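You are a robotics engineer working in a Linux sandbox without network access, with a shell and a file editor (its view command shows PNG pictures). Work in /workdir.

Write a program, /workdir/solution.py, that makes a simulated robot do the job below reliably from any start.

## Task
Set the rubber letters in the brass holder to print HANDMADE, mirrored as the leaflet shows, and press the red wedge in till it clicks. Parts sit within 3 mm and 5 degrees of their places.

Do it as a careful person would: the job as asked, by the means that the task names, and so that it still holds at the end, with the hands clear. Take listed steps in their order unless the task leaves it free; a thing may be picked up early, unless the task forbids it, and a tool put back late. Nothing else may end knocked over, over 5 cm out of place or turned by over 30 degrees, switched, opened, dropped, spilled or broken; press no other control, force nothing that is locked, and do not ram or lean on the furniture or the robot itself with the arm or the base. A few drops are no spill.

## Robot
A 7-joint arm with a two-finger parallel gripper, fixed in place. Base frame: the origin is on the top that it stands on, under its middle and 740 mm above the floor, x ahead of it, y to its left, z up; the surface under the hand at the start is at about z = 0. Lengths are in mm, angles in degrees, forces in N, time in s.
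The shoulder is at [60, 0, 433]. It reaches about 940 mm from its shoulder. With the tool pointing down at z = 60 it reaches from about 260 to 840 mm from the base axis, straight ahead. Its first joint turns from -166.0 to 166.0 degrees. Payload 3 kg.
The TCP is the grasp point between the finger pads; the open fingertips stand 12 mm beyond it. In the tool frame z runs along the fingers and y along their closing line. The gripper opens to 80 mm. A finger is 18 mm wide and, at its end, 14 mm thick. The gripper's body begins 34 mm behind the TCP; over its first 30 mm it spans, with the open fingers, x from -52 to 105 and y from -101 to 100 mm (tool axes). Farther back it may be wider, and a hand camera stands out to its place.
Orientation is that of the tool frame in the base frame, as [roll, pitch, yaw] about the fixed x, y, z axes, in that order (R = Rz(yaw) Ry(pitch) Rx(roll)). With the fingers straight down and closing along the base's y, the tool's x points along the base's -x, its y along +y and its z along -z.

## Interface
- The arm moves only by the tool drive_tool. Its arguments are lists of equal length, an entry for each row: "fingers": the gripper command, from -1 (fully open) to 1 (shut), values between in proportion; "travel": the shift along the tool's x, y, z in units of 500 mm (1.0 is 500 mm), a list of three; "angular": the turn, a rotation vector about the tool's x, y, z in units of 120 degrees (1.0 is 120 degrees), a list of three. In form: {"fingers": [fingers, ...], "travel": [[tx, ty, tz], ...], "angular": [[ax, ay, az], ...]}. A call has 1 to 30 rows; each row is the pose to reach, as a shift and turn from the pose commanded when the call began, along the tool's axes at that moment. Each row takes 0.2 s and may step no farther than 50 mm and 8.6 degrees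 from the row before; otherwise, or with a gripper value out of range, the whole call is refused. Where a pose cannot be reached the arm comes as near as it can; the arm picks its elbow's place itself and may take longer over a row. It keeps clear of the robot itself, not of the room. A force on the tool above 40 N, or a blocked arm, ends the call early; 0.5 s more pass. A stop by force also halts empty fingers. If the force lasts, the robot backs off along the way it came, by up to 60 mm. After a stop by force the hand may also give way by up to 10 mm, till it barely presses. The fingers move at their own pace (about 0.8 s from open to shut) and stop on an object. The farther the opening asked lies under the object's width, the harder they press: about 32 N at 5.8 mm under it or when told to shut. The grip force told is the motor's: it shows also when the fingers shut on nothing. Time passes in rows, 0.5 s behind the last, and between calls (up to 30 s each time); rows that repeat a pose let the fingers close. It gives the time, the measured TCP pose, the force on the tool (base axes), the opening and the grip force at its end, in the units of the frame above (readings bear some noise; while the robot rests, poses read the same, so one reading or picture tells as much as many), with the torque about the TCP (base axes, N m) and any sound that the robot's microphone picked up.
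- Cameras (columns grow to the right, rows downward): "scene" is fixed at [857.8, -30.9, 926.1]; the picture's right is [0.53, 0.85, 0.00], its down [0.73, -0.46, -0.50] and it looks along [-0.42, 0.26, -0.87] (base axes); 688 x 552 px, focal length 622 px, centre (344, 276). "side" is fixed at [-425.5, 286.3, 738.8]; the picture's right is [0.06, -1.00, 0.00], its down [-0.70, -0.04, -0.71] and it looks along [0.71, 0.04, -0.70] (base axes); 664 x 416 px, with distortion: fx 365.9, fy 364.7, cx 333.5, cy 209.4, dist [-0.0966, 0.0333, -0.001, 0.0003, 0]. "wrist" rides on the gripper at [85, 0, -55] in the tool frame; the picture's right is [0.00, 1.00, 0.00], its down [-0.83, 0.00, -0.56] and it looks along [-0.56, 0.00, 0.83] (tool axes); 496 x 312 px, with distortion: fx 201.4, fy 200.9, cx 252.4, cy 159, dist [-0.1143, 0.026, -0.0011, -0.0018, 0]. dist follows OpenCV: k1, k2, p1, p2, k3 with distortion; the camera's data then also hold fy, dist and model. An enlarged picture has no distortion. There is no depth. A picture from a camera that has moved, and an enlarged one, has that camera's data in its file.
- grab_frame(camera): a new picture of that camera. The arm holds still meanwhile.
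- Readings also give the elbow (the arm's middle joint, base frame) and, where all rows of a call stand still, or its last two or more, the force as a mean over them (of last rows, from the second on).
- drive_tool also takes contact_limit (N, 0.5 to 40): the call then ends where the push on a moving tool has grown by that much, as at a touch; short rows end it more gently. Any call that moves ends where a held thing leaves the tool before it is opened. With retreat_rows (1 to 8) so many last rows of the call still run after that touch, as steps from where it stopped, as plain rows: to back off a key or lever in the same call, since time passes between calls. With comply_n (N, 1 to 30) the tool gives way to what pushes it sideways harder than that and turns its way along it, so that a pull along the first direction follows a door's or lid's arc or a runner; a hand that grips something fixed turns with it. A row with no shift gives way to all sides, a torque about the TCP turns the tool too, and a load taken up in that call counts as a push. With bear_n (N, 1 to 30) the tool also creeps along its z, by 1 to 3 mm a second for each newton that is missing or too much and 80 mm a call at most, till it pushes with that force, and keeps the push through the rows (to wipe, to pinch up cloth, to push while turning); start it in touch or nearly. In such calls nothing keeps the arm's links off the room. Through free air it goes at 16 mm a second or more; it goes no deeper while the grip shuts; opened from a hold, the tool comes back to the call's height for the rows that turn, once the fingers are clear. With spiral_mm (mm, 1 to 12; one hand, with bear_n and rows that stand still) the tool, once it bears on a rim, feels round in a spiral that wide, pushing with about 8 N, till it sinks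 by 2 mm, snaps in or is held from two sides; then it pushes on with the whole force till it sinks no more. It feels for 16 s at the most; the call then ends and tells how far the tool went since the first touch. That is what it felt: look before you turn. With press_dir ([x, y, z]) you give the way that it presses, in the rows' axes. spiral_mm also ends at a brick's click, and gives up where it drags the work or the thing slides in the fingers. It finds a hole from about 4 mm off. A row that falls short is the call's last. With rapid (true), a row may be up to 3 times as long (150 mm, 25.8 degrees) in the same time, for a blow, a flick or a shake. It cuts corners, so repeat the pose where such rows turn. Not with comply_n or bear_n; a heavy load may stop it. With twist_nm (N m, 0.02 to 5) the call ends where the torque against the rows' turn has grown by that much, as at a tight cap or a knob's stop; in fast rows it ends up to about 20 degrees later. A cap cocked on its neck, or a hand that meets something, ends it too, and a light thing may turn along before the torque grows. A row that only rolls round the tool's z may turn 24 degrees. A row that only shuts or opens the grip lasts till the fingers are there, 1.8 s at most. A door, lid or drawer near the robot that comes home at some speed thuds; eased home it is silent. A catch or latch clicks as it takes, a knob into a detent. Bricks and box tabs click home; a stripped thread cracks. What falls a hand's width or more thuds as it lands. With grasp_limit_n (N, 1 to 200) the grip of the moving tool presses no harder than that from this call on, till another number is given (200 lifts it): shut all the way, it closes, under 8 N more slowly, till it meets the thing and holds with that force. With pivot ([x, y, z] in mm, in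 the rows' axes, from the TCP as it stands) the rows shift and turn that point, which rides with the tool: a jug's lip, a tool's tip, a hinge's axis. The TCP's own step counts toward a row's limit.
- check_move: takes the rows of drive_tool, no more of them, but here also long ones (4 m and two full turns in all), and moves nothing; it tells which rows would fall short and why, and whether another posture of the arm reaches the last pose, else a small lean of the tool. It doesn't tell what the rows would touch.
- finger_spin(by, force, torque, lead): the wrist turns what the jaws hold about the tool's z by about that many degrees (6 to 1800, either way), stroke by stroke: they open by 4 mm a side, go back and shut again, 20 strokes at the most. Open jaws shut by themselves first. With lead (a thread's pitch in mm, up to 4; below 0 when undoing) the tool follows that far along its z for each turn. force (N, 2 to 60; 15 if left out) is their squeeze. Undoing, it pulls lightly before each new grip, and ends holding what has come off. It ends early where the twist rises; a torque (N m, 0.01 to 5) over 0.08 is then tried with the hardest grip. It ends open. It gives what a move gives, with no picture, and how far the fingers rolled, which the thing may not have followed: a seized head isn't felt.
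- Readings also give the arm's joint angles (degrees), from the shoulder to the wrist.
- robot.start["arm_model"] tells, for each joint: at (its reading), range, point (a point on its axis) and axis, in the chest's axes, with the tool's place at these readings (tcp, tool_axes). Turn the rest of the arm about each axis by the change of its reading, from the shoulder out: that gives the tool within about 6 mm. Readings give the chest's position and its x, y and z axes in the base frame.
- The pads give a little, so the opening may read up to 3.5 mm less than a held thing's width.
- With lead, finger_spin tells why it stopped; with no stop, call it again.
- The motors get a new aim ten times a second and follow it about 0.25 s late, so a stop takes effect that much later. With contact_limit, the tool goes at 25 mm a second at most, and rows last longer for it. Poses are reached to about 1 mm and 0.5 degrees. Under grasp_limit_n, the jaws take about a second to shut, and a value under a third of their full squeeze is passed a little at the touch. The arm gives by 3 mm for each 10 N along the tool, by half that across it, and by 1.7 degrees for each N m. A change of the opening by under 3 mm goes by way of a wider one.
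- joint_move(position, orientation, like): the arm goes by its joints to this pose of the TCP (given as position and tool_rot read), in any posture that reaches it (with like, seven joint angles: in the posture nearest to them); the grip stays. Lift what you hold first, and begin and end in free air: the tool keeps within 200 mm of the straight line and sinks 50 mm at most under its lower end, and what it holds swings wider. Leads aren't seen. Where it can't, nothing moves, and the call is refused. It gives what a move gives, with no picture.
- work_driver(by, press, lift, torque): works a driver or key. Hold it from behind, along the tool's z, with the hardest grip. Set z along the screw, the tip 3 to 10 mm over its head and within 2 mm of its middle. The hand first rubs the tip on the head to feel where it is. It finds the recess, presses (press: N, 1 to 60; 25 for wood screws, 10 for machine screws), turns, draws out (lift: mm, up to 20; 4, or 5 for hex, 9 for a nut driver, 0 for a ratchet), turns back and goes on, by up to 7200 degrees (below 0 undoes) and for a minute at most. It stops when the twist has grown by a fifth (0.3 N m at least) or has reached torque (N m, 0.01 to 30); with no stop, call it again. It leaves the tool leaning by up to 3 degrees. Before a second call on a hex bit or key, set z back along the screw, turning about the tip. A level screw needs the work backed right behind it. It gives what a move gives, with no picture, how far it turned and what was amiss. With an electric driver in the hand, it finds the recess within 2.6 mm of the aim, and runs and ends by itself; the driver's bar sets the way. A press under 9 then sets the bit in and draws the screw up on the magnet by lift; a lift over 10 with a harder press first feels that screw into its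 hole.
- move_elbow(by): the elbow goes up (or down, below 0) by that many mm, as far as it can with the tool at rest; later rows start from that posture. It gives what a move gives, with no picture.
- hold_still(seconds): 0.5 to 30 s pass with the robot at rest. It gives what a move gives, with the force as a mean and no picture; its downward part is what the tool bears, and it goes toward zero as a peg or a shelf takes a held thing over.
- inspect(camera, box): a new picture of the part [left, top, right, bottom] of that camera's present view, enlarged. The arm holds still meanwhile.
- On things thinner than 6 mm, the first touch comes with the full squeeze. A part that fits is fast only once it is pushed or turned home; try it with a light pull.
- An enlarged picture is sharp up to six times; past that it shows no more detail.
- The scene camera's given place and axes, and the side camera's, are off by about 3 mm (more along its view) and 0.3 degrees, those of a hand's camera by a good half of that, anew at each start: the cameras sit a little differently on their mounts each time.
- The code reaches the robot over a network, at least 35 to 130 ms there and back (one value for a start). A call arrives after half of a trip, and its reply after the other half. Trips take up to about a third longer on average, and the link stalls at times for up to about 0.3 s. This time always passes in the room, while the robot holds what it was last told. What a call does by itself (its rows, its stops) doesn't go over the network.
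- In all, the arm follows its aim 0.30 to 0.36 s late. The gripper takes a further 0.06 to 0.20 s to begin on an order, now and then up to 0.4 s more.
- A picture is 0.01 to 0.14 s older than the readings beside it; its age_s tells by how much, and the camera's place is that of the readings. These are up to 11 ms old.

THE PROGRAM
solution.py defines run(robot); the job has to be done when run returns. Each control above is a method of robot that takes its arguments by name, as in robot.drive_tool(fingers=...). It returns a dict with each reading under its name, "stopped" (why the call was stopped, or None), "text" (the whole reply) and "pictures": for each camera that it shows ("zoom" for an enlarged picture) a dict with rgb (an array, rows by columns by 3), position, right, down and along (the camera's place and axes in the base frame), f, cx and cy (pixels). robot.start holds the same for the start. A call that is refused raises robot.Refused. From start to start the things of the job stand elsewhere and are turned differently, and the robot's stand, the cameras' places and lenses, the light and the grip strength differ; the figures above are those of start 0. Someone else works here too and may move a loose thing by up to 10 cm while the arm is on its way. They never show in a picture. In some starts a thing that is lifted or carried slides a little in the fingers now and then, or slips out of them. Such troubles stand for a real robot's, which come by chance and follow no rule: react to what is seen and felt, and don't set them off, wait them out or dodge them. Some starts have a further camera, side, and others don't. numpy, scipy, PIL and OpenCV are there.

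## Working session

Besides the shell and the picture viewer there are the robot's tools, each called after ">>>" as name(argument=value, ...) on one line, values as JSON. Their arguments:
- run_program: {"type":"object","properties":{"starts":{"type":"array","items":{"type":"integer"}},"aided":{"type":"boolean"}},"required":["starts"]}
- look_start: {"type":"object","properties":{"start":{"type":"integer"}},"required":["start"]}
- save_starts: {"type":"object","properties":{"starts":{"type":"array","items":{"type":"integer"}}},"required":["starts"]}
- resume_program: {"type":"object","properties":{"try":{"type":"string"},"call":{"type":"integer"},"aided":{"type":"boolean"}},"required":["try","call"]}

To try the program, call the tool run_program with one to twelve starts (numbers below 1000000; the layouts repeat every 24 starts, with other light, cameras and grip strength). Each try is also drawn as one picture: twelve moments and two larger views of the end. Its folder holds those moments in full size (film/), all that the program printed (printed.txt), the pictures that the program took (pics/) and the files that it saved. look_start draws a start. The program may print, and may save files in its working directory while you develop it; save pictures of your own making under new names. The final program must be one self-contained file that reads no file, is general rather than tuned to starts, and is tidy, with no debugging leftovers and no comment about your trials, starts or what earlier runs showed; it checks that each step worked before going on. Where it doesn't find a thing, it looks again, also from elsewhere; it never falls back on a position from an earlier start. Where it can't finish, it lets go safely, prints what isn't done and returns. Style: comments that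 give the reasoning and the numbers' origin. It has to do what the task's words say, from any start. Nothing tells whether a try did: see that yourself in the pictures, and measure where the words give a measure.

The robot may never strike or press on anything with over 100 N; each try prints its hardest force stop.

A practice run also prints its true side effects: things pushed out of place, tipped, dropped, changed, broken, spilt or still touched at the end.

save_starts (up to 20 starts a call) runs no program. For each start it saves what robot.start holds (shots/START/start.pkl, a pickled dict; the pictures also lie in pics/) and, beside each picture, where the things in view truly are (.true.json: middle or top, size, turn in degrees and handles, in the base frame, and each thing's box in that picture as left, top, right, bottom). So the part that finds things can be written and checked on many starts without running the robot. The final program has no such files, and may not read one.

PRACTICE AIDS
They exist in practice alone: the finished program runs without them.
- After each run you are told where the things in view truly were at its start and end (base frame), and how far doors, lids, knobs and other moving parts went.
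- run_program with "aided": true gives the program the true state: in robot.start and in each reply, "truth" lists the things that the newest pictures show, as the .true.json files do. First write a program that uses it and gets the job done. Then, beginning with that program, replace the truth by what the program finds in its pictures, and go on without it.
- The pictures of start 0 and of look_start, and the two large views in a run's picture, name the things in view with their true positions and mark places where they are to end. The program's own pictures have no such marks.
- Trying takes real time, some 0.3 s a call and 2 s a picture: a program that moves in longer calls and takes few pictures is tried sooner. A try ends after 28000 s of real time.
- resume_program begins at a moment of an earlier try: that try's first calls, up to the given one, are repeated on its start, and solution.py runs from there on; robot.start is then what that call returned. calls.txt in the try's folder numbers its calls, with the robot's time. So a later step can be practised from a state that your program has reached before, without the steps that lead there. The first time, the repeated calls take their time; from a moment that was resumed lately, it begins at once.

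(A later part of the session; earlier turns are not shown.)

```bash
cd /workdir && cat src/80_job.py
```

```text
# ---------------------------------------------------------------------------------------------
# The job
# ---------------------------------------------------------------------------------------------

def squared(held):
    """A piece's pose in the hand once the pads lie flat on it: centred, with an axis along the closing line."""
    axis = held[:3, np.abs(held[1, :3]).argmax()]
    align = Rotation.align_vectors([(0, np.sign(axis[1]), 0)], [axis])[0].as_matrix()
    return pose(held[:3, 3] * (1, 0, 1), align @ held[:3, :3])


class Job:
    """The steps of the leaflet, each taken from what the bench shows at that moment."""

    def __init__(self, robot):
        self.arm = Arm(robot)
        self.bench = self.planner = None
        self.clicked = False

    def survey(self):
        """Finds the leaflet, which gives the room; then the holder, the camera's true place and the pieces."""
        arm = self.arm
        views = [View(picture) for picture in arm.robot.start["pictures"].values()]
        leaflet, score = locate_leaflet(views)
        for _ in range(3):
            # The leaflet correlates by 0.55 and more, a wrong place by under 0.4.
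            if score < 0.45:
                arm.move(shift(z=20) @ arm.tool @ turn("z", -80), contact_limit=5)
                views.append(arm.frame())
                leaflet, score = locate_leaflet(views)
        if score < 0.45:
            raise Stuck("the leaflet was not found")
        arm.room, views = Room(arm.kinematics, leaflet), []
        for x in (-120, 120):
            azimuths = [heading(-leaflet[:3, 1]) + off for off in (-20, 0, 20)]
            if arm.look_from(apply(leaflet, (x, 20, 90)), 380, (40, 55), azimuths):
                views.append(arm.frame())
        closer, score = locate_leaflet(views, leaflet) if views else (leaflet, 0)
        arm.room = Room(arm.kinematics, closer if score > 0.45 else leaflet)
        self.bench = Bench(arm)
        self.planner = Planner(self.bench)
        for _ in range(3):
            self.bench.find_holder()
            if self.bench.calibrate():
                break
        self.bench.take_stock()

    def leave(self, tool, shifts):
        """Backs out along a way from a tool pose."""
        for step in shifts:
            if not self.arm.move(pose(step) @ tool, 6, contact_limit=8):
                self.arm.move(pose(step) @ tool, 3, contact_limit=15)

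    def take(self, piece, grip):
        """Grips a piece and lifts it, looking again on the way down; gives the grip as it came out, or None."""
        arm, bench, planned, known = self.arm, self.bench, piece.pose, (piece.name, piece.oriented)
        arm.grip(grip.width + PLAY)
        shifts, tool = grip.way.shifts, planned @ inverse(grip.held)
        if not arm.travel(grip.way.joints):
            self.planner.failures.append(tool)
            return None
        bench.look()
        for other in list(bench.loose):
            if other is not piece and length(other.centre - piece.centre) < 65 and not other.seen_closely:
                bench.see(other)
        for level in reversed(range(len(shifts))):
            free = piece in bench.loose and arm.move(pose(shifts[level]) @ tool, 6, contact_limit=5)
            if free:
                bench.see(piece)
            elif piece in bench.loose:
                self.planner.failures.append(tool)
            distance, angle = apart(planned, piece.pose)
            fresh = piece.pose @ inverse(grip.held)
            room = self.planner.crowding(fresh, [grip.width + PLAY], bench.obstacles(piece), least=0.3)
            if not (free and piece in bench.loose and distance < 6 and angle < 8 and np.isfinite(room[0])
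                    and (not known[1] or known == (piece.name, piece.oriented))):
                self.leave(tool, shifts[level:])
                return None
            tool = fresh
        arm.move(pose(shifts[0]) @ tool, 3, contact_limit=5)
        arm.move(tool, 2, contact_limit=4)
        if apart(arm.tool, tool)[0] > 2.5:
            # A finger has met something unseen: the next plan keeps both off where they are now.
            tips = [arm.tool @ turn("z", side) @ shift(y=grip.width / 2 + PLAY / 2) for side in (0, 180)]
            bench.bumps += [box(tip, (-9, 0, FINGERTIP), (9, 14, FINGERTIP + 6)) for tip in tips]
        elif arm.grip(0) > EMPTY:
            held = inverse(arm.tool) @ piece.pose
            # The pads square the piece up, unless it jams by its edges as it stood.
            if not grip.askew or arm.reply["opening"] < 2 * np.abs(squared(held)[1, :3]) @ piece.shape.half + 1.5:
                held = squared(held)
            arm.load = (held, piece.shape.half)
            bench.loose.remove(piece)
            self.leave(arm.tool, shifts)
            return grip._replace(held=held)
        self.planner.failures.append(tool)
        arm.grip(grip.width + PLAY)
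        self.leave(tool, shifts)
        return None

    def see_hold(self, piece, grip):
        """The grip with the piece as it now sits in the fingers, where it may have slid."""
        arm, held = self.arm, grip.held
        if arm.load is None or apart(held, squared(held))[1] > 1:
            return grip
        arm.load = None  # it must not hide itself
        view, axes = arm.zoom(apply(arm.tool @ held, piece.shape.vertices), 12), arm.tool[:3, :3]

        def refit(step):
            start = arm.tool @ shift(step[0], 0, step[1]) @ turn("y", step[2]) @ held
            return fit([view], piece.shape, start, (2, 0.3, 2, 0.3, 4, 0.3), axes, (2.5, 1.6, 1, 0.7, 0.5))

        T, share = refit((0, 0, 0))
        if share < 0.8:
            steps = itertools.product((0, -5, 5), (0, 5, 10), (0, -12, 12, -25, 25))
            T, share = max([(T, share + 0.08)] + [refit(step) for step in steps], key=lambda entry: entry[1])
        if share > 0.5:
            # The piece is in the middle of the fingers. What it seems to be off is the camera's error,
            # which is in the holder's pose as well, and cancels if it is kept.
            held = inverse(arm.tool) @ T
            held = shift(y=np.clip(held[1, 3], -1.5, 1.5)) @ squared(held)
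        arm.load = (held, piece.shape.half)
        return grip._replace(held=held)

    def bring(self, piece, grip, slot):
        """Takes the piece in the hand to its slot, or to a spot on the bench, and lets go of it there."""
        arm, bench, planner = self.arm, self.bench, self.planner
        back = Place(piece.pose, grip.way, False)
        for attempt in range(7):
            slot = slot if attempt < 4 else None
            place = planner.place(piece, grip, slot) or back
            if place.in_slot and arm.load is not None:
                # Above a slot the hand hides the holder's ends, so it is measured on the way there.
                bench.find_holder(1 if grip.held[0, 0] > 0 else -1)
                place = planner.place(piece, grip, slot) or back
            holder, arrived = bench.holder, arm.load is not None and arm.travel(place.way.joints)
            if arm.load is None:
                bench.lost = arm.drops[-1]
                return
            if not arrived:
                planner.failures.append(place.pose @ inverse(grip.held))
                continue
            bench.look()
            grip = self.see_hold(piece, grip)
            if not place.in_slot:
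                if place is back or planner.spot_free(piece, grip, place):
                    return self.set_down(piece, grip, place)
            elif planner.blockers(slot):
                slot = None
            elif bench.holder is holder and planner.slot_place(piece, grip.held, grip.width, slot, 0.2):
                if self.insert(piece, grip, slot, place.way):
                    return
                slot = slot if bench.check_row() and attempt == 0 else None
        raise Stuck("no place to set a piece down could be reached")

    def release(self, piece, grip, way, floors):
        """Opens the fingers, backs out and counts the piece as loose where it was let go."""
        arm, bench, tool = self.arm, self.bench, self.arm.tool
        if arm.load is None:
            bench.lost = arm.drops[-1]
        else:
            piece.put(tool @ grip.held, floors)
            bench.loose.append(piece)
        arm.load = None
        arm.grip(grip.width + PLAY)
        self.leave(tool, way.shifts)

    def set_down(self, piece, grip, place):
        """Lowers a piece till it touches the bench."""
        tool = place.pose @ inverse(grip.held)
        if all(self.arm.move(pose(step) @ tool, 6, contact_limit=4) for step in [*place.way.shifts[::-1], 8 * UP]):
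            self.arm.move(shift(z=-8) @ tool, 1, contact_limit=2.5)
        self.release(piece, grip, place.way, ON_BENCH)
        if piece in self.bench.loose:
            self.bench.see(piece)

    def insert(self, piece, grip, slot, way):
        """Lowers a piece into the channel a little beyond its slot, slides it up to the row and seats it.

        False if it found no way in and is still held.
        """
        arm, target = self.arm, self.bench.holder @ slot

        def at(x, y, z):
            return target @ shift(x, y, z) @ inverse(grip.held)

        def offset():
            return (inverse(target) @ arm.tool @ grip.held)[:3, 3]

        # The foot is at the row's top 36 mm up and at the rim 16 mm up. The channel has 0.4 mm of play
        # a side and the foot a chamfer of 1 mm, so tries that far apart leave no gap between them.
        arm.move(at(2.5, 0, 42), 6, contact_limit=5)
        for x, y in ((2.5, 0), (2.5, 1), (2.5, -1), (4, 2), (4, -2), (5.5, 0), (5.5, 1), (5.5, -1)):
            arm.move(at(x, y, max(offset()[2], 20)), 2, contact_limit=5)
            if arm.move(at(x, y, 20), 2, contact_limit=4):
                arm.settle(at(x, y, 20))
                arm.move(at(x, y, 8), 1.5, contact_limit=5)
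            if arm.load is None or offset()[2] < 11:
                break
            arm.move(shift(z=4) @ arm.tool, 2)
        else:
            self.leave(at(*offset()[:2], 0), way.shifts)
            return False
        if arm.load is not None:
            if not arm.move(at(-1.2, *offset()[1:]), 0.6, contact_limit=2.5):
                arm.move(at(*(offset() + (0.4, 0, 0))))
            heard = len(arm.sounds)
            arm.move(at(*offset()[:2], -3), 1, contact_limit=5)
            if piece.shape is WEDGE:
                self.press(heard, 20)
        self.release(piece, grip, way, ON_HOLDER)
        return True

    def press(self, heard, force):
        """Pushes straight down, with that force at the most, till the wedge clicks."""
        arm = self.arm
        for _ in range(12):
            self.clicked |= any("snap" in sound or "click" in sound for sound in arm.sounds[heard:])
            if self.clicked or abs(arm.reply["force"][2]) > force:
                return
            arm.move(shift(z=-2) @ arm.tool, 0.7)

    def press_wedge(self, wedge, slot):
        """Presses the wedge in with the shut fingers' tips."""
        arm = self.arm
        for tilt, yaw in itertools.product((0, 15, 30, -15), (0, 180)):
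            held = inverse(shift(z=WEDGE.half[2] + 4) @ tool_down(yaw, tilt) @ shift(z=-FINGERTIP))
            place = self.planner.slot_place(wedge, held, 0, slot, 0.2)
            if place and arm.grip(0) < EMPTY and arm.travel(place.way.joints):
                heard, tool = len(arm.sounds), place.pose @ inverse(held)
                arm.move(pose(place.way.shifts[-1]) @ tool, 6, contact_limit=4)
                arm.move(shift(z=-6) @ tool, 2, contact_limit=4)
                self.press(heard, 30)
                self.leave(tool, place.way.shifts)
                return

    def drag_holder(self):
        """Draws the holder a little away from what leaves the hand no room at a slot."""
        arm, bench = self.arm, self.bench
        bench.find_holder()
        plan = None if self.planner.slots_roomy(bench.holder) else self.planner.holder_drag()
        if plan is None:
            return
        (grip, drag), planned = plan, bench.holder
        tool = planned @ inverse(grip.held)
        arm.grip(grip.width + PLAY)
        if arm.travel(grip.way.joints):
            bench.look()
            if bench.holder is planned and arm.move(tool, 2, contact_limit=4) and abs(arm.grip(0) - grip.width) < 4:
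                # The holder weighs 10 N, and sticks and slips at up to about twice that.
                any(arm.move(pose(drag) @ tool, 1, contact_limit=25) for _ in range(2))
                bench.set_holder(pose((arm.tool - tool)[:3, 3] * (1, 1, 0)) @ bench.holder)
            arm.grip(grip.width + PLAY)
            self.leave(arm.tool, grip.way.shifts)
        bench.find_holder()

    def confirm(self, piece):
        """Adds a piece that is about in the next slot to the row, if a look finds it seated."""
        bench, step = self.bench, len(self.bench.placed)
        if piece.shape is WEDGE and not self.clicked:
            self.press_wedge(piece, STEPS[step][1])
        bench.loose.remove(piece)
        bench.placed.append(piece)
        seated = bench.seated(step) or bench.look_at_holder((270, 90), STEPS[step][1][0, 3]) and bench.seated(step)
        bench.placed.pop()
        if seated and (piece.shape is LETTER or self.clicked):
            bench.placed.append(seated)
            return True
        bench.loose.append(piece)
        return False

    def advance(self):
        """Does the next thing towards filling the first empty slot."""
        bench, planner = self.bench, self.planner
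        name, slot = STEPS[len(bench.placed)]
        if name in bench.missing():
            bench.take_stock()
        wanted = sorted((piece for piece in bench.loose if piece.name == name),
                        key=lambda piece: length(piece.centre - (bench.holder @ slot)[:3, 3]))
        if wanted and length(apply(inverse(bench.holder @ slot), wanted[0].centre) * (1, 1, 0.3)) < 6:
            if self.confirm(wanted[0]):
                # The wedge locks the row, so the row is checked before it and once more after it.
                if len(bench.placed) >= len(STEPS) - 1:
                    bench.check_row()
                return
            if self.clicked:
                raise Stuck("the wedge has clicked, but it doesn't show in its place")
        if not planner.slots_roomy(bench.holder):
            self.drag_holder()
        # Only pieces of the job are moved. One that is upright and unnamed may be a spare letter.
        needed = [piece for piece in bench.loose if piece.name in dict(STEPS)
                  or piece.name is None and piece.pose[2, 2] < 0.9]
        blockers = [piece for piece in planner.blockers(slot) if piece not in wanted[:1]]
        aside = [piece for piece in needed if piece not in wanted
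                 and (piece.name is None and name in bench.missing()
                      or any(length(piece.centre - other.centre) < 80 for other in wanted))]
        if not blockers + wanted + aside:
            raise Stuck(f"{name} was not found")
        for piece in blockers + wanted + aside:
            bench.study(piece)
            aim = slot if piece.name == name and piece.oriented and not blockers else None
            grip = piece in bench.loose and planner.grip(piece, aim)
            if grip:
                grip = self.take(piece, grip)
                if grip:
                    self.bring(piece, grip, aim)
                return
        # Nothing can be gripped as things are known: what was only suspected is dropped, and all is seen anew.
        bench.bumps, bench.doubts = [], []
        for piece in blockers + wanted:
            if piece in bench.loose and self.arm.look_from(piece.centre, 200, (70, 55, 40)):
                bench.look()
                if piece in bench.loose:
                    bench.see(piece)

    def work(self):
        self.survey()
        tries = collections.Counter()
        while len(self.bench.placed) < len(STEPS):
            step = len(self.bench.placed)
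            tries[step] += 1
            # A piece that lies on its side takes three moves and a check; the rest is for mishaps.
            if tries[step] > 20:
                raise Stuck(f"{STEPS[step][0]} could not be set")
            if self.clicked and step < len(STEPS) - 1:
                raise Stuck("the wedge has locked a row that isn't right")
            self.advance()

    def stand_back(self):
        """Sets down whatever is still held, straight below, and ends with the hand open and high."""
        arm = self.arm
        if arm.load is not None:
            top = arm.tool
            arm.move(pose(top[:3, 3] * (1, 1, 0), top[:3, :3]), 2, contact_limit=3)
            arm.load = None
            arm.grip(arm.reply["opening"] + PLAY)
            arm.move(top, 6, contact_limit=8)
        if self.bench is not None and self.bench.holder is not None:
            arm.look_from(self.bench.holder[:3, 3], 340, (70, 56))
            arm.grip(80)


def run(robot):
    job = Job(robot)
    try:
        job.work()
        print("HANDMADE is set, and the wedge has clicked in.")
    except Stuck as reason:
        done = len(job.bench.placed) if job.bench else 0
        print(f"Not finished: {reason}. Not done: {', '.join(name for name, _ in STEPS[done:])}.")
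    job.stand_back()
```

```bash
cd /workdir && cat src/70_plan.py
```

```text
# ---------------------------------------------------------------------------------------------
# Choosing grips and places
# ---------------------------------------------------------------------------------------------

PAD = np.mgrid[-8:9:2.0, 0:1, -7:12:2.0].reshape(3, -1).T  # the pad's face, in cells of 4 mm2
PLAY = 12  # the fingers open by this much more than a piece is wide
LOW, HIGH = 28, 72  # the fingers are clear of a piece 28 mm back; at 72 mm all is clear of the parts

# How the closing line may be turned from square to a piece, about the upright and out of the level.
# A lean of 29 degrees reaches the farthest before the hand's end comes down on the bench.
SQUARE = [(0, 0)]
SKEWED = [(skew, 0) for skew in (15, -15, 30, -30, 45)]
LEANING = list(itertools.product((0, 15, -15), (15, -15, 29, -29)))

# A way leads from a pose into free air: shifts from that pose, and the posture at the last of them.
Way = collections.namedtuple("Way", "shifts joints")
Grip = collections.namedtuple("Grip", "held width way askew")
Place = collections.namedtuple("Place", "pose way in_slot")


def grips(shape, T, turns=SQUARE):
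    """Ways to hold a piece, for each closing line: its width, and tool poses with tilts and costs.

    The fingers close across two faces, or askew to them, and the hand tilts about the closing line.
    """
    faces, axes = ConvexHull(shape.vertices).equations, np.vstack([np.eye(3), -np.eye(3)])
    for across in axes[np.abs(axes @ T[2, :3]) < 0.6]:
        down = min(axes[axes @ across == 0], key=lambda axis: axis @ T[2, :3])
        square = pose(rot=np.c_[np.cross(across, down), across, down])
        half = np.abs(square[:3, :3].T @ shape.half)
        offsets = [(u, 0, w - half[2]) for u in (0, 2, -2, 4, -4, 6, -6, 9, -9, 12, -12, 15, -15)
                   for w in range(-7, 8, 2) if abs(u) < half[0]]
        tilts = np.repeat([-40, -30, -20, -10, 0, 10, 20, 30, 40, 45, 50], len(offsets))
        tools = np.tile(np.eye(4), (len(tilts), 1, 1))
        tools[:, :3, :3] = Rotation.from_rotvec(np.outer(tilts, (0, 1, 0)), degrees=True).as_matrix()
        tools[:, :3, 3] = np.resize(offsets, (len(tilts), 3))
        sides = shape.vertices @ across
        pads = [riding(square @ tools, PAD + (0, y, 0)) for y in (sides.min() + 0.5, sides.max() - 0.5)]
        area = 4.0 * np.all([(faces[:, :3] @ pad.transpose(0, 2, 1) + faces[:, 3:]).max(1) < 0 for pad in pads], 0).sum(1)
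        # The hand's body and its camera must not touch the piece either.
        good = (area > 60) & (least_gap(riding(square @ tools, HAND[HAND[:, 2] > -61]),
                                        [(np.eye(4), shape.half)], 8.0) > 6)
        costs = 4000 / np.maximum(area, 1) + 0.2 * np.abs(tilts) + 0.2 * np.abs(tools[:, 0, 3])
        for skew, lean in turns:
            frame = square @ turn("z", skew) @ turn("x", lean)
            # A lean lifts one finger, which still has to reach over the piece's edge.
            keep = good & (area > 6 * abs(lean))
            yield (2 * np.abs(frame[:3, 1]) @ shape.half, T @ frame @ tools[keep], tilts[keep],
                   costs[keep] + 0.3 * (abs(skew) + abs(lean)))


def resting(shape, rest, at=np.zeros(3), yaw=0.0):
    """The pose of a shape that rests on the bench."""
    return pose(at * (1, 1, 0) - UP * apply(rest, shape.vertices)[:, 2].min()) @ turn("z", yaw) @ rest


def rests_for(piece):
    """The rests to set a piece down in: upright if the grip allows; else lying, for another go.

    The wedge stands on a narrow tip and falls over at 4 degrees to its slope, but only at 15 to
    its flat side, so it is set down leaning that way.
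    """
    if piece.shape is WEDGE:
        return turn("y", -4), [rest for rest, _ in RESTS[WEDGE] if abs(rest[2, 2]) < 0.9]
    return np.eye(4), [turn("y", 90) @ turn("z", roll) for roll in range(0, 360, 90)]


class Planner:
    """Weighs grips and places by how much room they leave. All costs are on one scale."""

    def __init__(self, bench):
        self.bench, self.arm, self.room = bench, bench.arm, bench.room
        self.kinematics = self.arm.kinematics
        self.failures = []  # tool poses where a move or a grip has failed

    def crowding(self, tools, openings, obstacles=None, level=0.0, least=1.2):
        """A cost for each tool pose for being near things; infinite under the least gap.

        Where the bench isn't known to be bare there may be a board, with rims up to 18 mm. With no
        obstacles given, the pose is weighed as if on an endless bare bench.
        """
        tools = np.reshape(tools, (-1, 4, 4))
        fingers = riding(tools, np.vstack([finger_points(opening) for opening in openings]))
        hand = riding(tools, HAND)
        heights, things = hand[..., 2].copy(), []
        if obstacles is not None:
            low = heights < 40
            heights[low] -= 18 * ~self.bench.is_bare(hand[low])
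            things = obstacles + STAND + self.room.walls
        finger_gap = np.minimum(least_gap(fingers, things, 15.0), fingers[..., 2].min(1) - level)
        # The hand's points are far enough apart for a corner to reach 3 mm between them.
        hand_gap = np.minimum(least_gap(hand, things, 40.0) - 3, heights.min(1))
        free = (finger_gap > least) & (hand_gap > least)
        costs = 20 / np.maximum(finger_gap, 0.1) + 60 / np.maximum(hand_gap, 0.1)
        for failed in self.failures if obstacles is not None else []:
            costs += 30 * np.exp(-(length(hand - apply(failed, HAND)).max(1) / 25) ** 2)
        return np.where(free, costs, np.inf)

    def way_out(self, tool, joints, width, obstacles, load, straight=False):
        """A way from a tool pose into free air, both with open fingers and with the load; or None.

        It is straight up if it can be; next to the plate it first leads back and away from that.
        """
        spots = apply(load[0], skin(-load[1], load[1], 7))
        lowest = apply(tool, np.vstack([HAND, finger_points(width), spots]))[:, 2].min()
        across, back, at = tool[:3, 1], -tool[:3, 2], tool[:3, 3] * (1, 1, 0) + 90 * UP
        away = np.array([gap_to(PLATE, at + step) - gap_to(PLATE, at - step) for step in np.eye(3)]) * (1, 1, 0)
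        ways = itertools.product((UP, back, back * (1, 1, 0) + 0.2 * UP), (0, 50, 100))
        for first, aside in [(UP, 0)] if straight else ways:
            first = first - across * (first @ across)
            shifts = [LOW * first / length(first)]
            shifts += [shifts[0] + aside * away / (length(away) + 1e-9)] * (aside > 0)
            shifts += [shifts[-1] + UP * max(HIGH - lowest - shifts[-1][2], 15)]
            line = np.vstack([np.linspace(a, b, 6) for a, b in zip([np.zeros(3)] + shifts, shifts)])
            tools = np.array([pose(step) @ tool for step in line])
            if (np.isinf(self.crowding(tools, [width + PLAY], obstacles + moved(tool, [load]), least=0.2)).any()
                    or least_gap(riding(tools, spots), obstacles + STAND + self.room.walls)[1:].min() < -2.5):
                continue
            postures, reached = self.kinematics.follow(tools, joints, 20)
            if (reached.all() and np.abs(np.diff(postures, axis=0)).max() < 20
                    and self.room.arm_gap(postures).min() > 5):
                return Way(shifts, postures[-1])
        return None

    def slot_place(self, piece, held, width, slot, least):
        """The slot as a place for a piece held so, or None. It is entered from straight above."""
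        target, obstacles = self.bench.holder @ slot, self.bench.obstacles(piece)
        tool = target @ inverse(held)
        if abs(held[1, 1]) < 0.98 or np.isinf(self.crowding(tool, [width, width + PLAY], obstacles, least=least)[0]):
            return None
        for joints in self.room.postures(tool):
            way = self.way_out(tool, joints, width, obstacles, (held, piece.shape.half), straight=True)
            if way:
                return Place(target, way, True)
        return None

    def spots(self, piece):
        """Bare spots where the hand can work from all sides: roomy ones on the piece's way first."""
        room = cv2.distanceTransform(self.bench.bare.astype(np.uint8), cv2.DIST_L2, 5)[::7, ::7] * self.bench.CELL
        spots, room = self.bench.cells[::7, ::7][room > 20], room[room > 20]
        reach = length((spots - self.kinematics.points[0])[:, :2])
        good = (reach > 360) & (reach < 740) & self.room.on_bench(spots, 60)
        good &= least_gap(spots[:, None] + 10 * UP, self.bench.obstacles(piece), 100.0) > 55
        good &= least_gap(spots[:, None] + 90 * UP, STAND + self.room.walls, 200.0) > 135
        costs = length(spots - piece.centre) + length(spots - self.bench.holder[:3, 3]) - 2 * room.clip(0, 60)
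        return spots[good][np.argsort(costs[good])][:90]

    def next_grips(self, piece, rest):
        """The grip that stands a piece up from a lying rest where nothing is in the way, if any."""
        lying, upright = resting(piece.shape, rest), resting(piece.shape, rests_for(piece)[0])
        options = []
        for width, tools, _, costs in grips(piece.shape, lying) if abs(rest[2, 2]) < 0.7 else []:
            costs = costs + self.crowding(tools, [width]) + self.crowding(upright @ inverse(lying) @ tools, [width])
            options += [(cost, inverse(tool) @ lying) for cost, tool in zip(costs, tools) if np.isfinite(cost)]
        return [held for _, held in sorted(options, key=lambda entry: entry[0])[:1]]

    def bench_place(self, piece, held, width, rest, joints, least):
        """A bare spot to set a piece down in a rest, with room to take it up again; or None."""
        if np.isinf(self.crowding(resting(piece.shape, rest) @ inverse(held), [width], least=least)[0]):
            return None
        spots, obstacles = self.spots(piece), self.bench.obstacles(piece)
        helds = self.next_grips(piece, rest) + [held]
        for first in range(0, len(spots), 15):
            targets = np.array([resting(piece.shape, rest, at, yaw)
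                                for at in spots[first:first + 15] for yaw in range(0, 360, 24)])
            costs = sum(self.crowding(targets @ inverse(each), [width + PLAY], obstacles, least=least) for each in helds)
            for each in helds:
                targets, costs = targets[np.isfinite(costs)], costs[np.isfinite(costs)]
                postures, reached = self.room.solve(targets @ inverse(each))
                costs = np.where(reached, costs + self.kinematics.strain(postures), np.inf)
            costs += 0.1 * length(postures - joints)
            for i in [i for i in np.argsort(costs) if reached[i]][:5]:
                way = self.way_out(targets[i] @ inverse(held), postures[i], width, obstacles, (held, piece.shape.half))
                if way:
                    return Place(targets[i], way, False)
        return None

    def spot_free(self, piece, grip, place):
        """Whether a place on the bench still suits, after a look at it and at the piece in the hand."""
        obstacles = self.bench.obstacles(piece)
        room = self.crowding(place.pose @ inverse(grip.held), [grip.width + PLAY], obstacles, least=0.2)
        return np.isfinite(room[0]) and least_gap(place.pose[None, None, :3, 3], obstacles)[0] > 30

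    def place(self, piece, grip, slot):
        """Where the piece in the hand goes: to its slot, or else down on the bench; None if nowhere."""
        upright, lying = rests_for(piece)
        place = slot is not None and not grip.askew and self.slot_place(piece, grip.held, grip.width, slot, 0.2)
        lying.sort(key=lambda rest: -rest[2, :3] @ piece.pose[2, :3])
        for rest in [upright] + lying + [pose(rot=piece.pose[:3, :3])]:
            place = place or self.bench_place(piece, grip.held, grip.width, rest, self.arm.joints, 0.5)
        return place or None

    def grip(self, piece, slot):
        """The best grip for the farthest aim that a piece can be taken to in one go, or None."""
        obstacles = self.bench.obstacles(piece)
        (upright, lying), present = rests_for(piece), pose(rot=piece.pose[:3, :3])
        aims = [[None]] * (slot is not None) + [[upright], lying, [present]]
        for turns in (SQUARE, SKEWED, LEANING):
            lines = []
            for width, tools, tilts, costs in grips(piece.shape, piece.pose, turns):
                costs = costs + self.crowding(tools, [width, width + PLAY], obstacles, piece.level)
                # At the end of the reach every millimetre towards the shoulder counts.
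                costs += 2 * np.maximum(length(tools[:, :3, 3] - self.kinematics.points[0]) - 900, 0)
                free = np.isfinite(costs)
                if free.any():
                    lines.append((width, tools[free], tilts[free], costs[free]))
            for rests in aims if turns is SQUARE else [[present]]:
                grip = self.grip_for(piece, lines, rests, slot, turns is not SQUARE)
                if grip:
                    return grip
        return None

    def grip_for(self, piece, lines, rests, slot, askew):
        """The best of these grips that also fits at one of the rests; no rest stands for the slot."""
        obstacles, options = self.bench.obstacles(piece), []
        for (width, tools, tilts, costs), rest in itertools.product(lines, rests):
            target = self.bench.holder @ slot if rest is None else resting(piece.shape, rest)
            ends = target @ inverse(piece.pose) @ tools
            if abs(ends[0, 2, 1]) > 0.6 or (rest is None and abs(ends[0, :3, 1] @ target[:3, 1]) < 0.98):
                continue
            costs = costs + self.crowding(ends, [width, width + PLAY], obstacles if rest is None else None)
            for tilt in np.unique(tilts[np.isfinite(costs)]):
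                i = np.argmin(np.where(tilts == tilt, costs, np.inf))
                options.append((costs[i], width, tools[i], ends[i], rest))
        if not options:
            return None
        costs, _, tools, ends, _ = zip(*options)
        postures, reached = self.room.solve(tools)
        costs = costs + self.kinematics.strain(postures) + 0.02 * length(postures - self.arm.joints)
        if rests[0] is None:
            finals, there = self.room.solve(ends)
            costs, reached = costs + self.kinematics.strain(finals), reached & there
        for i in [i for i in np.argsort(costs) if reached[i]][:12]:
            _, width, tool, _, rest = options[i]
            held = inverse(tool) @ piece.pose
            way = self.way_out(tool, postures[i], width, obstacles, (held, piece.shape.half))
            if way and (self.slot_place(piece, held, width, slot, 1.2) if rest is None else
                        self.bench_place(piece, held, width, rest, way.joints, 1.2)):
                return Grip(held, width, way, askew)
        return None

    def blockers(self, slot):
        """The loose pieces where a piece and the fingers round it go down to a slot."""
        at = self.bench.holder @ shift(slot[0, 3])
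        zone = [box(at, (-9, -9, 9), (22, 9, 100)), box(at, (-14, -44, 27), (18, 44, 100))]
        return [piece for piece in self.bench.loose
                if least_gap(apply(piece.pose, skin(-piece.shape.half, piece.shape.half, 5))[None], zone)[0] < 0]

    def slots_roomy(self, holder):
        """Whether the stand, the walls and the arm's reach leave the hand 5 mm at each empty slot."""
        slots = [slot for _, slot in STEPS[len(self.bench.placed):]]
        tools = np.array([holder @ slot @ shift(z=14) @ tool_down(yaw, tilt)
                          for slot in slots for yaw in (0, 180) for tilt in (-15, 0, 15, 30)])
        good = np.isfinite(self.crowding(tools, [20 + PLAY], [], least=5))
        if good.reshape(len(slots), -1).any(1).all():
            good[good] = self.room.solve(tools[good])[1]
        return good.reshape(len(slots), -1).any(1).all()

    def holder_drag(self):
        """The shortest free drag that gives all slots room: a grip on the holder's walls, and the shift."""
        bench, holder = self.bench, self.bench.holder
        outline = apply(holder, skin((-100, -22, 5), (100, 22, 5), 8))
        footprint = box(holder, (-100, -22, 0), (100, 22, 25))
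        others = [piece.box for piece in bench.loose] + STAND + self.room.walls
        tools = np.array([holder @ shift(x, 0, 24) @ tool_down(yaw, tilt)
                          for x in (0, 30, -30, 60, -60) for tilt in (0, 15) for yaw in (0, 180)])
        tools = tools[np.isfinite(self.crowding(tools, [38 + PLAY], bench.obstacles()))]
        for far, angle in itertools.product((15, 30, 45, 70, 100), range(0, 360, 30)):
            drag = apply(turn("z", angle), (far, 0, 0))
            swept = np.vstack([outline + drag * share for share in np.linspace(0, 1, 5)])
            # The chart has no bare cells right next to the holder's own edges.
            if (least_gap(swept[None], others)[0] < 5 or not bench.is_bare(swept[gap_to(footprint, swept) > 22]).all()
                    or not self.slots_roomy(pose(drag) @ holder)):
                continue
            for tool in tools[np.isfinite(self.crowding(pose(drag) @ tools, [38 + PLAY], others))]:
                for joints in self.room.postures(tool):
                    postures, reached = self.kinematics.follow(
                        [pose(step) @ tool for step in (drag, drag + HIGH * UP, HIGH * UP)], joints, 20)
                    if reached.all():
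                        return Grip(inverse(tool) @ holder, 38, Way([LOW * UP, HIGH * UP], postures[-1]), False), drag
        return None
```

```bash
cd /workdir && cat src/60_bench.py
```

```text
# ---------------------------------------------------------------------------------------------
# What is where on the bench
# ---------------------------------------------------------------------------------------------

class Bench:
    """All that the hand camera and the fingers have told of the bench, and the looks that tell it."""

    CELL = 4.0

    def __init__(self, arm):
        self.arm, self.room = arm, arm.room
        self.holder, self.placed, self.loose = None, [], []
        self.doubts = []  # points where something warm was seen but not made out
        self.bumps = []  # boxes where a finger met something unseen, such as a board's edge
        self.lost = apply(self.room.leaflet, (0, -220, 0))  # where a search begins
        self.chart = self.room.leaflet @ shift(-700, -560)
        self.bare = np.zeros((180, 350), bool)
        self.cells = apply(self.chart, np.mgrid[0:1, 0:180, 0:350][::-1, 0].transpose(1, 2, 0) * self.CELL)

    def boxes(self, but=None):
        things = [piece.box for piece in self.placed + self.loose if piece is not but]
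        return things + ([] if self.holder is None else moved(self.holder, HOLDER_BOXES))

    def obstacles(self, but=None):
        doubts = [box(pose(at * (1, 1, 0)), (-14, -14, 0), (14, 14, 45)) for at in self.doubts]
        return self.boxes(but) + self.bumps + doubts

    def is_bare(self, points):
        column, row, _ = np.moveaxis((apply(inverse(self.chart), points) / self.CELL).round().astype(int), -1, 0)
        return self.bare[row.clip(0, self.bare.shape[0] - 1), column.clip(0, self.bare.shape[1] - 1)]

    def chart_bare(self, view):
        """Adds the bare bench in a view: smooth ground with a patch 90 mm wide, which no board has."""
        flat = view.flatten(blur(np.log(view.rgb.mean(-1) + 12), 0.8), self.chart, self.CELL, self.bare.shape[::-1])
        # A board's edge changes the brightness by 45 per cent within two cells; soft shadows by far less.
        smooth = np.hypot(*np.gradient(flat)) < 0.06
        smooth &= view.shows(self.cells, 3) & (length(self.cells - view.eye) < 600)
        smooth[smooth] = ~hidden(view.screens, view.eye, self.cells[smooth], 2)
        room = cv2.distanceTransform(np.pad(smooth, 1).astype(np.uint8), cv2.DIST_L2, 5)[1:-1, 1:-1] * self.CELL
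        patches = cv2.connectedComponents((room > 9).astype(np.uint8))[1]
        self.bare |= np.isin(patches, patches[room > 45])

    def blobs(self, view, warm):
        """The middles and areas of warm things on the bench that nothing known accounts for."""
        rows, columns = np.nonzero(warm)
        ground = view.on_plane(np.c_[columns, rows], np.zeros(3))
        new = self.room.on_bench(ground) & (length(ground - view.eye) < 620)
        new[new] = ~hidden(view.screens + self.boxes(), view.eye, ground[new], 4)
        left = np.zeros(warm.shape, np.uint8)
        left[rows[new], columns[new]] = 1
        _, _, sizes, middles = cv2.connectedComponentsWithStats(cv2.morphologyEx(left, cv2.MORPH_OPEN, np.ones((3, 3))))
        spots = view.on_plane(middles[1:], 15 * UP)
        areas = [size / view.scale(spot) ** 2 for size, spot in zip(sizes[1:, cv2.CC_STAT_AREA], spots)]
        # The smallest face that a piece can show, the wedge's head, has 300 mm2.
        return sorted([entry for entry in zip(areas, spots) if entry[0] > 170], key=lambda entry: -entry[0])

    def look(self, pieces=True):
        """Takes a picture from where the hand is and brings the list of things up to date."""
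        view = self.arm.frame()
        self.chart_bare(view)
        warm = warmth(view) > 0.2

        def cold(spots, but=None):
            """The share of these points that is in plain view and isn't warm."""
            plain = view.shows(spots, 3) & (length(spots - view.eye) < 560)
            plain &= ~hidden(view.screens + [p.box for p in self.placed + self.loose if p is not but],
                             view.eye, spots, 2)
            return (plain & (sample(warm.astype(np.float32), view.project(spots)[None])[0] < 0.5)).mean()

        for piece in [p for p in self.loose if cold(apply(p.pose, p.shape.vertices * 0.5), p) > 0.6]:
            self.loose.remove(piece)
            self.lost = piece.centre
        self.doubts = [at for at in self.doubts if cold(at + corners((-5, -5, -5), (5, 5, 5))) < 0.6]
        if self.holder is not None and cold(apply(self.holder, skin((-90, -13, 20), (90, 13, 20), 13))) > 0.1:
            self.spot_holder(view, self.holder[:3, 3])
        examined, refitted = [], []
        while True:
            fresh = [(area, at) for area, at in self.blobs(view, warm)
                     if all(length(at - other) > 15 for other in examined)]
            if not fresh:
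                return view
            area, at = fresh[0]
            # Next to a known piece it may be that piece, shifted or misjudged.
            beside = [p for p in self.loose if length((p.centre - at)[:2]) < 35 and p not in refitted]
            if beside:
                refitted.append(beside[0])
                self.see(beside[0])
                continue
            examined.append(at)
            # A piece shows 1300 mm2 at the most, the holder 8800.
            if not (area > 2000 and self.spot_holder(view, at)) and pieces:
                self.examine(at, 8 + 0.35 * np.sqrt(area))

    def close_up(self, points, border, but=None):
        view = self.arm.zoom(points, border)
        if view is not None:
            view.screens += self.boxes(but)
        return view

    def examine(self, at, radius, levels=(2,)):
        """Makes out the thing at a point in an enlarged picture."""
        view = self.close_up(at, radius + 22)
        found = [] if view is None else candidates(view, at, radius, levels)
        self.doubts = [other for other in self.doubts if length(other - at) > 25]
        if not found or found[0][0] < GOOD_FIT:
            self.doubts.append(at)
            return
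        _, shape, T = found[0]
        bare = self.is_bare(T[:3, 3] + rectangle(26, 26, 0)).sum() > 2
        piece = Piece(shape, T, ON_HOLDER if levels[0] in ON_HOLDER else ON_BENCH[:1] if bare else ON_BENCH)
        piece.note(view, T)
        self.loose.append(piece)

    def see(self, piece):
        """Refits a piece from where the hand is; it is struck off if it doesn't show there."""
        view = self.close_up(piece.centre, 32, piece)
        if view is None or in_view(view, piece.shape, piece.pose) < 0.4:
            return False
        if not piece.refit(view):
            self.loose.remove(piece)
            self.doubts.append(piece.centre)
            self.lost = piece.centre
        return piece in self.loose

    def study(self, piece):
        """Looks at a piece from the sides that tell what it is and how it is turned."""
        piece.studied = True
        lying = piece.shape is LETTER and abs(piece.pose[2, 2]) < 0.7
        facing = heading(piece.pose[:3, 2] if lying else -piece.pose[:3, 1])
        for sides in ((0, 180) if piece.name else (0,), (180,), (90, 270)):
            azimuths = [facing + side + off for side in sides for off in (-30, 0, 30)]
            if piece.oriented or piece not in self.loose:
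                return
            if self.arm.look_from(piece.centre, 190, (45, 58), azimuths):
                self.see(piece)

    def set_holder(self, T):
        for piece in self.placed:
            piece.pose = T @ inverse(self.holder) @ piece.pose
        self.holder = T

    def holder_view(self, T, points, loose=True):
        view = self.arm.zoom(apply(T, points), 10)
        if view is not None:
            view.screens += [piece.box for piece in self.loose if loose]
            view.screens += [(T @ inverse(self.holder) @ piece.pose, piece.shape.half) for piece in self.placed]
        return view

    def spot_holder(self, view, near):
        """Takes the large warm thing near a point for the holder, if it fits and shows its mark."""
        T, score = match_holder(view, near)
        for end in (T, T @ turn("z", 180)) if score > 0.35 else ():
            zoom = self.holder_view(end, HOLDER.vertices * (1.1, 1, 1), loose=False)
            found = zoom and fit_holder(zoom, end, 2)
            if found is not None and mark_seen(zoom, found):
                self.set_holder(found)
                # What was made out where the holder now proves to be was the holder or its row.
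                footprint = box(found, (-104, -26, -50), (104, 26, 80))
                self.loose = [piece for piece in self.loose if gap_to(footprint, piece.centre) > 0]
                self.doubts = [at for at in self.doubts if gap_to(footprint, at) > 10]
                return True
        return False

    def track_holder(self):
        """Refits the holder, which is loose, about its last pose; false if it doesn't show there."""
        lens, spots = self.arm.camera(), skin((-108, -22, 0), (108, 22, 25), 22)
        spots = spots[lens.shows(apply(self.holder, spots)) & ~hidden(lens.screens, lens.eye, apply(self.holder, spots))]
        zoom = self.holder_view(self.holder, spots) if len(spots) else None
        found = zoom and fit_holder(zoom, self.holder, 1)
        if found is not None:
            self.set_holder(found)
        return found is not None

    def calibrate(self):
        """Solves for the hand camera's place and the holder's, from far and near looks round it."""
        views, ends = [], [rectangle(20, 22, 15) + (x, 0, 0) for x in (-80, 80)]
        facing = heading(self.holder[:3, 0])
        for azimuth, distance, aim in ((0, 150, 70), (90, 260, 0), (180, 150, -70), (270, 260, 0)):
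            if self.arm.look_from(apply(self.holder, (aim, 0, 15)), distance, (55, 70),
                                  [facing + azimuth + off for off in (-25, 0, 25)]):
                parts = [ends[aim > 0] * (1, 1.6, 1)] if aim else [HOLDER.vertices] + ends
                views += [self.holder_view(self.holder, part) for part in parts]
        views, T, mount = [view for view in views if view is not None], self.holder, self.arm.mount
        for reaches in ((7, 5, 3, 2, 1.4, 1), (3, 2, 1.4, 1, 0.8, 0.6)):
            T, share, mount = fit(views, HOLDER, T, FLAT, reaches=reaches, mount=mount)
        if share > 0.55:
            self.holder, self.arm.mount = T, mount
        return share > 0.55

    def look_at_holder(self, sides, x=0.0, distance=190, elevations=(56, 45, 68)):
        """Measures the holder from one of these sides, counted from its red end; false if it isn't there."""
        # Seen square on, the errors at its two sides cancel.
        azimuths = [[heading(self.holder[:3, 0]) + side + off for side in sides for off in offs]
                    for offs in ((0,), (-25, 25))]
        if not any(self.arm.look_from(apply(self.holder, (x, 0, 25)), distance, elevations, each) for each in azimuths):
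            return False
        if self.track_holder():
            return True
        self.look(pieces=False)
        return False

    def find_holder(self, end=1):
        """Measures the holder, first from its red (1) or its plain end (-1); searches if it has gone."""
        looks = [((90 - 90 * end,), 45 * end), ((90, 270), 0), ((90 + 90 * end,), -45 * end),
                 (range(0, 360, 60), 0, 280)]
        for _ in range(3):
            last = self.holder
            if last is not None and any(self.look_at_holder(*look) for look in looks):
                return
            near = self.lost if last is None else last[:3, 3]
            if not self.search(near, lambda: self.holder is not last, pieces=False):
                break
        raise Stuck("the holder was not found")

    def search(self, near, done, radius=2000, pieces=True):
        """Looks over the bench within reach, from a point outwards, till done() holds.

        The second round looks from lower down, to see under the plate's edge and behind things.
        """
        spots = self.cells[4::8, 4::8].reshape(-1, 3) + 15 * UP
        spots = spots[(length((spots - self.arm.kinematics.points[0])[:, :2]) < 900) & (length(spots - near) < radius)
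                      & (gap_to(PLATE, spots + 75 * UP) > -10) & (gap_to(self.room.sheet, spots) > 8)]
        for elevations in ((75, 60, 45), (42, 55)):
            unseen = spots
            while len(unseen) and not done():
                crowd = (length(unseen[:, None] - unseen) < 150).sum(1)
                aim = unseen[np.argmax(crowd - length(unseen - near) / 9)]
                seen = length(unseen - aim) < 60
                if self.arm.look_from(aim, 330, elevations):
                    view = self.look(pieces)
                    seen |= (view.shows(unseen, 15) & (length(unseen - view.eye) < 520)
                             & ~hidden(view.screens, view.eye, unseen, 8))
                unseen = unseen[~seen]
        return done()

    def search_holder(self):
        """Looks for a piece that fell into or onto the holder, where its tint doesn't give it away."""
        if not self.look_at_holder((90, 270), 0, 220, (60, 45)):
            return
        doubts, known = list(self.doubts), list(self.loose)
        for x in range(-80, 100, 27):
            filled = any(length(apply(self.holder, (x, 0, 27)) - piece.centre) < 11 for piece in self.placed)
            self.examine(apply(self.holder, (x, 0, 55 if filled else 28)), 20, ON_HOLDER[2:] if filled else ON_HOLDER[:2])
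        # Among so many edges a wrong pose may fit too, but not from two sides.
        for piece in [piece for piece in self.loose if piece not in known]:
            aside = heading(piece.looks[0][0].eye - piece.centre) + np.array([-100, -70, 70, 100])
            if self.arm.look_from(piece.centre, 190, (58, 45), aside) and self.see(piece) and len(piece.looks) < 2:
                self.loose.remove(piece)
        self.doubts = doubts

    def missing(self):
        """The names of the pieces that are still needed and not known."""
        needed = collections.Counter(name for name, _ in STEPS[len(self.placed):])
        return needed - collections.Counter(piece.name for piece in self.loose)

    def take_stock(self):
        """Looks till all pieces still needed are known: where one was lost, in the holder, everywhere."""
        visited, near = [], self.lost * (1, 1, 0)

        def complete():
            while self.missing():
                unnamed = [piece for piece in self.loose if not (piece.name or piece.studied)]
                doubts = [at for at in self.doubts if all(length(at - other) > 25 for other in visited)]
                if unnamed:
                    self.study(unnamed[0])
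                elif doubts:
                    visited.append(min(doubts, key=lambda at: length(at - self.arm.tool[:3, 3])))
                    self.clear_doubt(visited[-1])
                else:
                    return False
            return True

        if not self.search(near, complete, 130):
            if length(near - self.holder[:3, 3]) < 250 and self.arm.drops:
                self.search_holder()
            if not self.search(near, complete):
                self.search_holder()

    def clear_doubt(self, at):
        """Looks closely at what wasn't made out, from up to three sides."""
        for azimuths in (range(0, 360, 20), *(range(first, first + 90, 20) for first in (0, 120, 240))):
            if any(length(at - other) < 25 for other in self.doubts) and self.arm.look_from(at, 200, (65, 50), azimuths):
                self.look()

    def seated(self, step):
        """The piece of a step, if it shows from where the hand is in its slot and rightly turned; else None."""
        name, slot = STEPS[step]
        shape, T = WEDGE if name == "wedge" else LETTER, self.holder @ slot
        view = self.arm.zoom(T[:3, 3] + 10 * UP, 28)
        if view is None:
            return None
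        view.screens += [each for each in self.boxes() if length(each[0][:3, 3] - T[:3, 3]) > 9]
        found, share = fit([view], shape, T, (3, 0.3, 0.3, 0.5, 1, 0.5), T[:3, :3], (1.5, 1.5, 1, 0.7, 0.5))
        piece = Piece(shape, found, ON_HOLDER)
        piece.note(view, found)
        # The job allows 3 mm and 5 degrees; what is left of that is for the errors of this measure.
        distance, angle = apart(T, piece.pose)
        return piece if share > 0.5 and piece.name == name and distance < 2 and angle < 3 else None

    def check_row(self):
        """Checks the row from its labels' side. From the first fault on, its pieces count as loose."""
        for step in range(len(self.placed)):
            x = STEPS[step][1][0, 3]
            # One look serves three pieces; a piece that fails is given another from a different side.
            if step % 3 == 0:
                self.look_at_holder((270,), x + 20, 190, (45, 56))
            if not (self.seated(step) or self.look_at_holder((90, 0, 180), x) and self.seated(step)):
                for piece in self.placed[step:]:
                    piece.put(piece.pose, ON_HOLDER)
                self.placed, self.loose = self.placed[:step], self.loose + self.placed[step:]
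                return False
        return True
```

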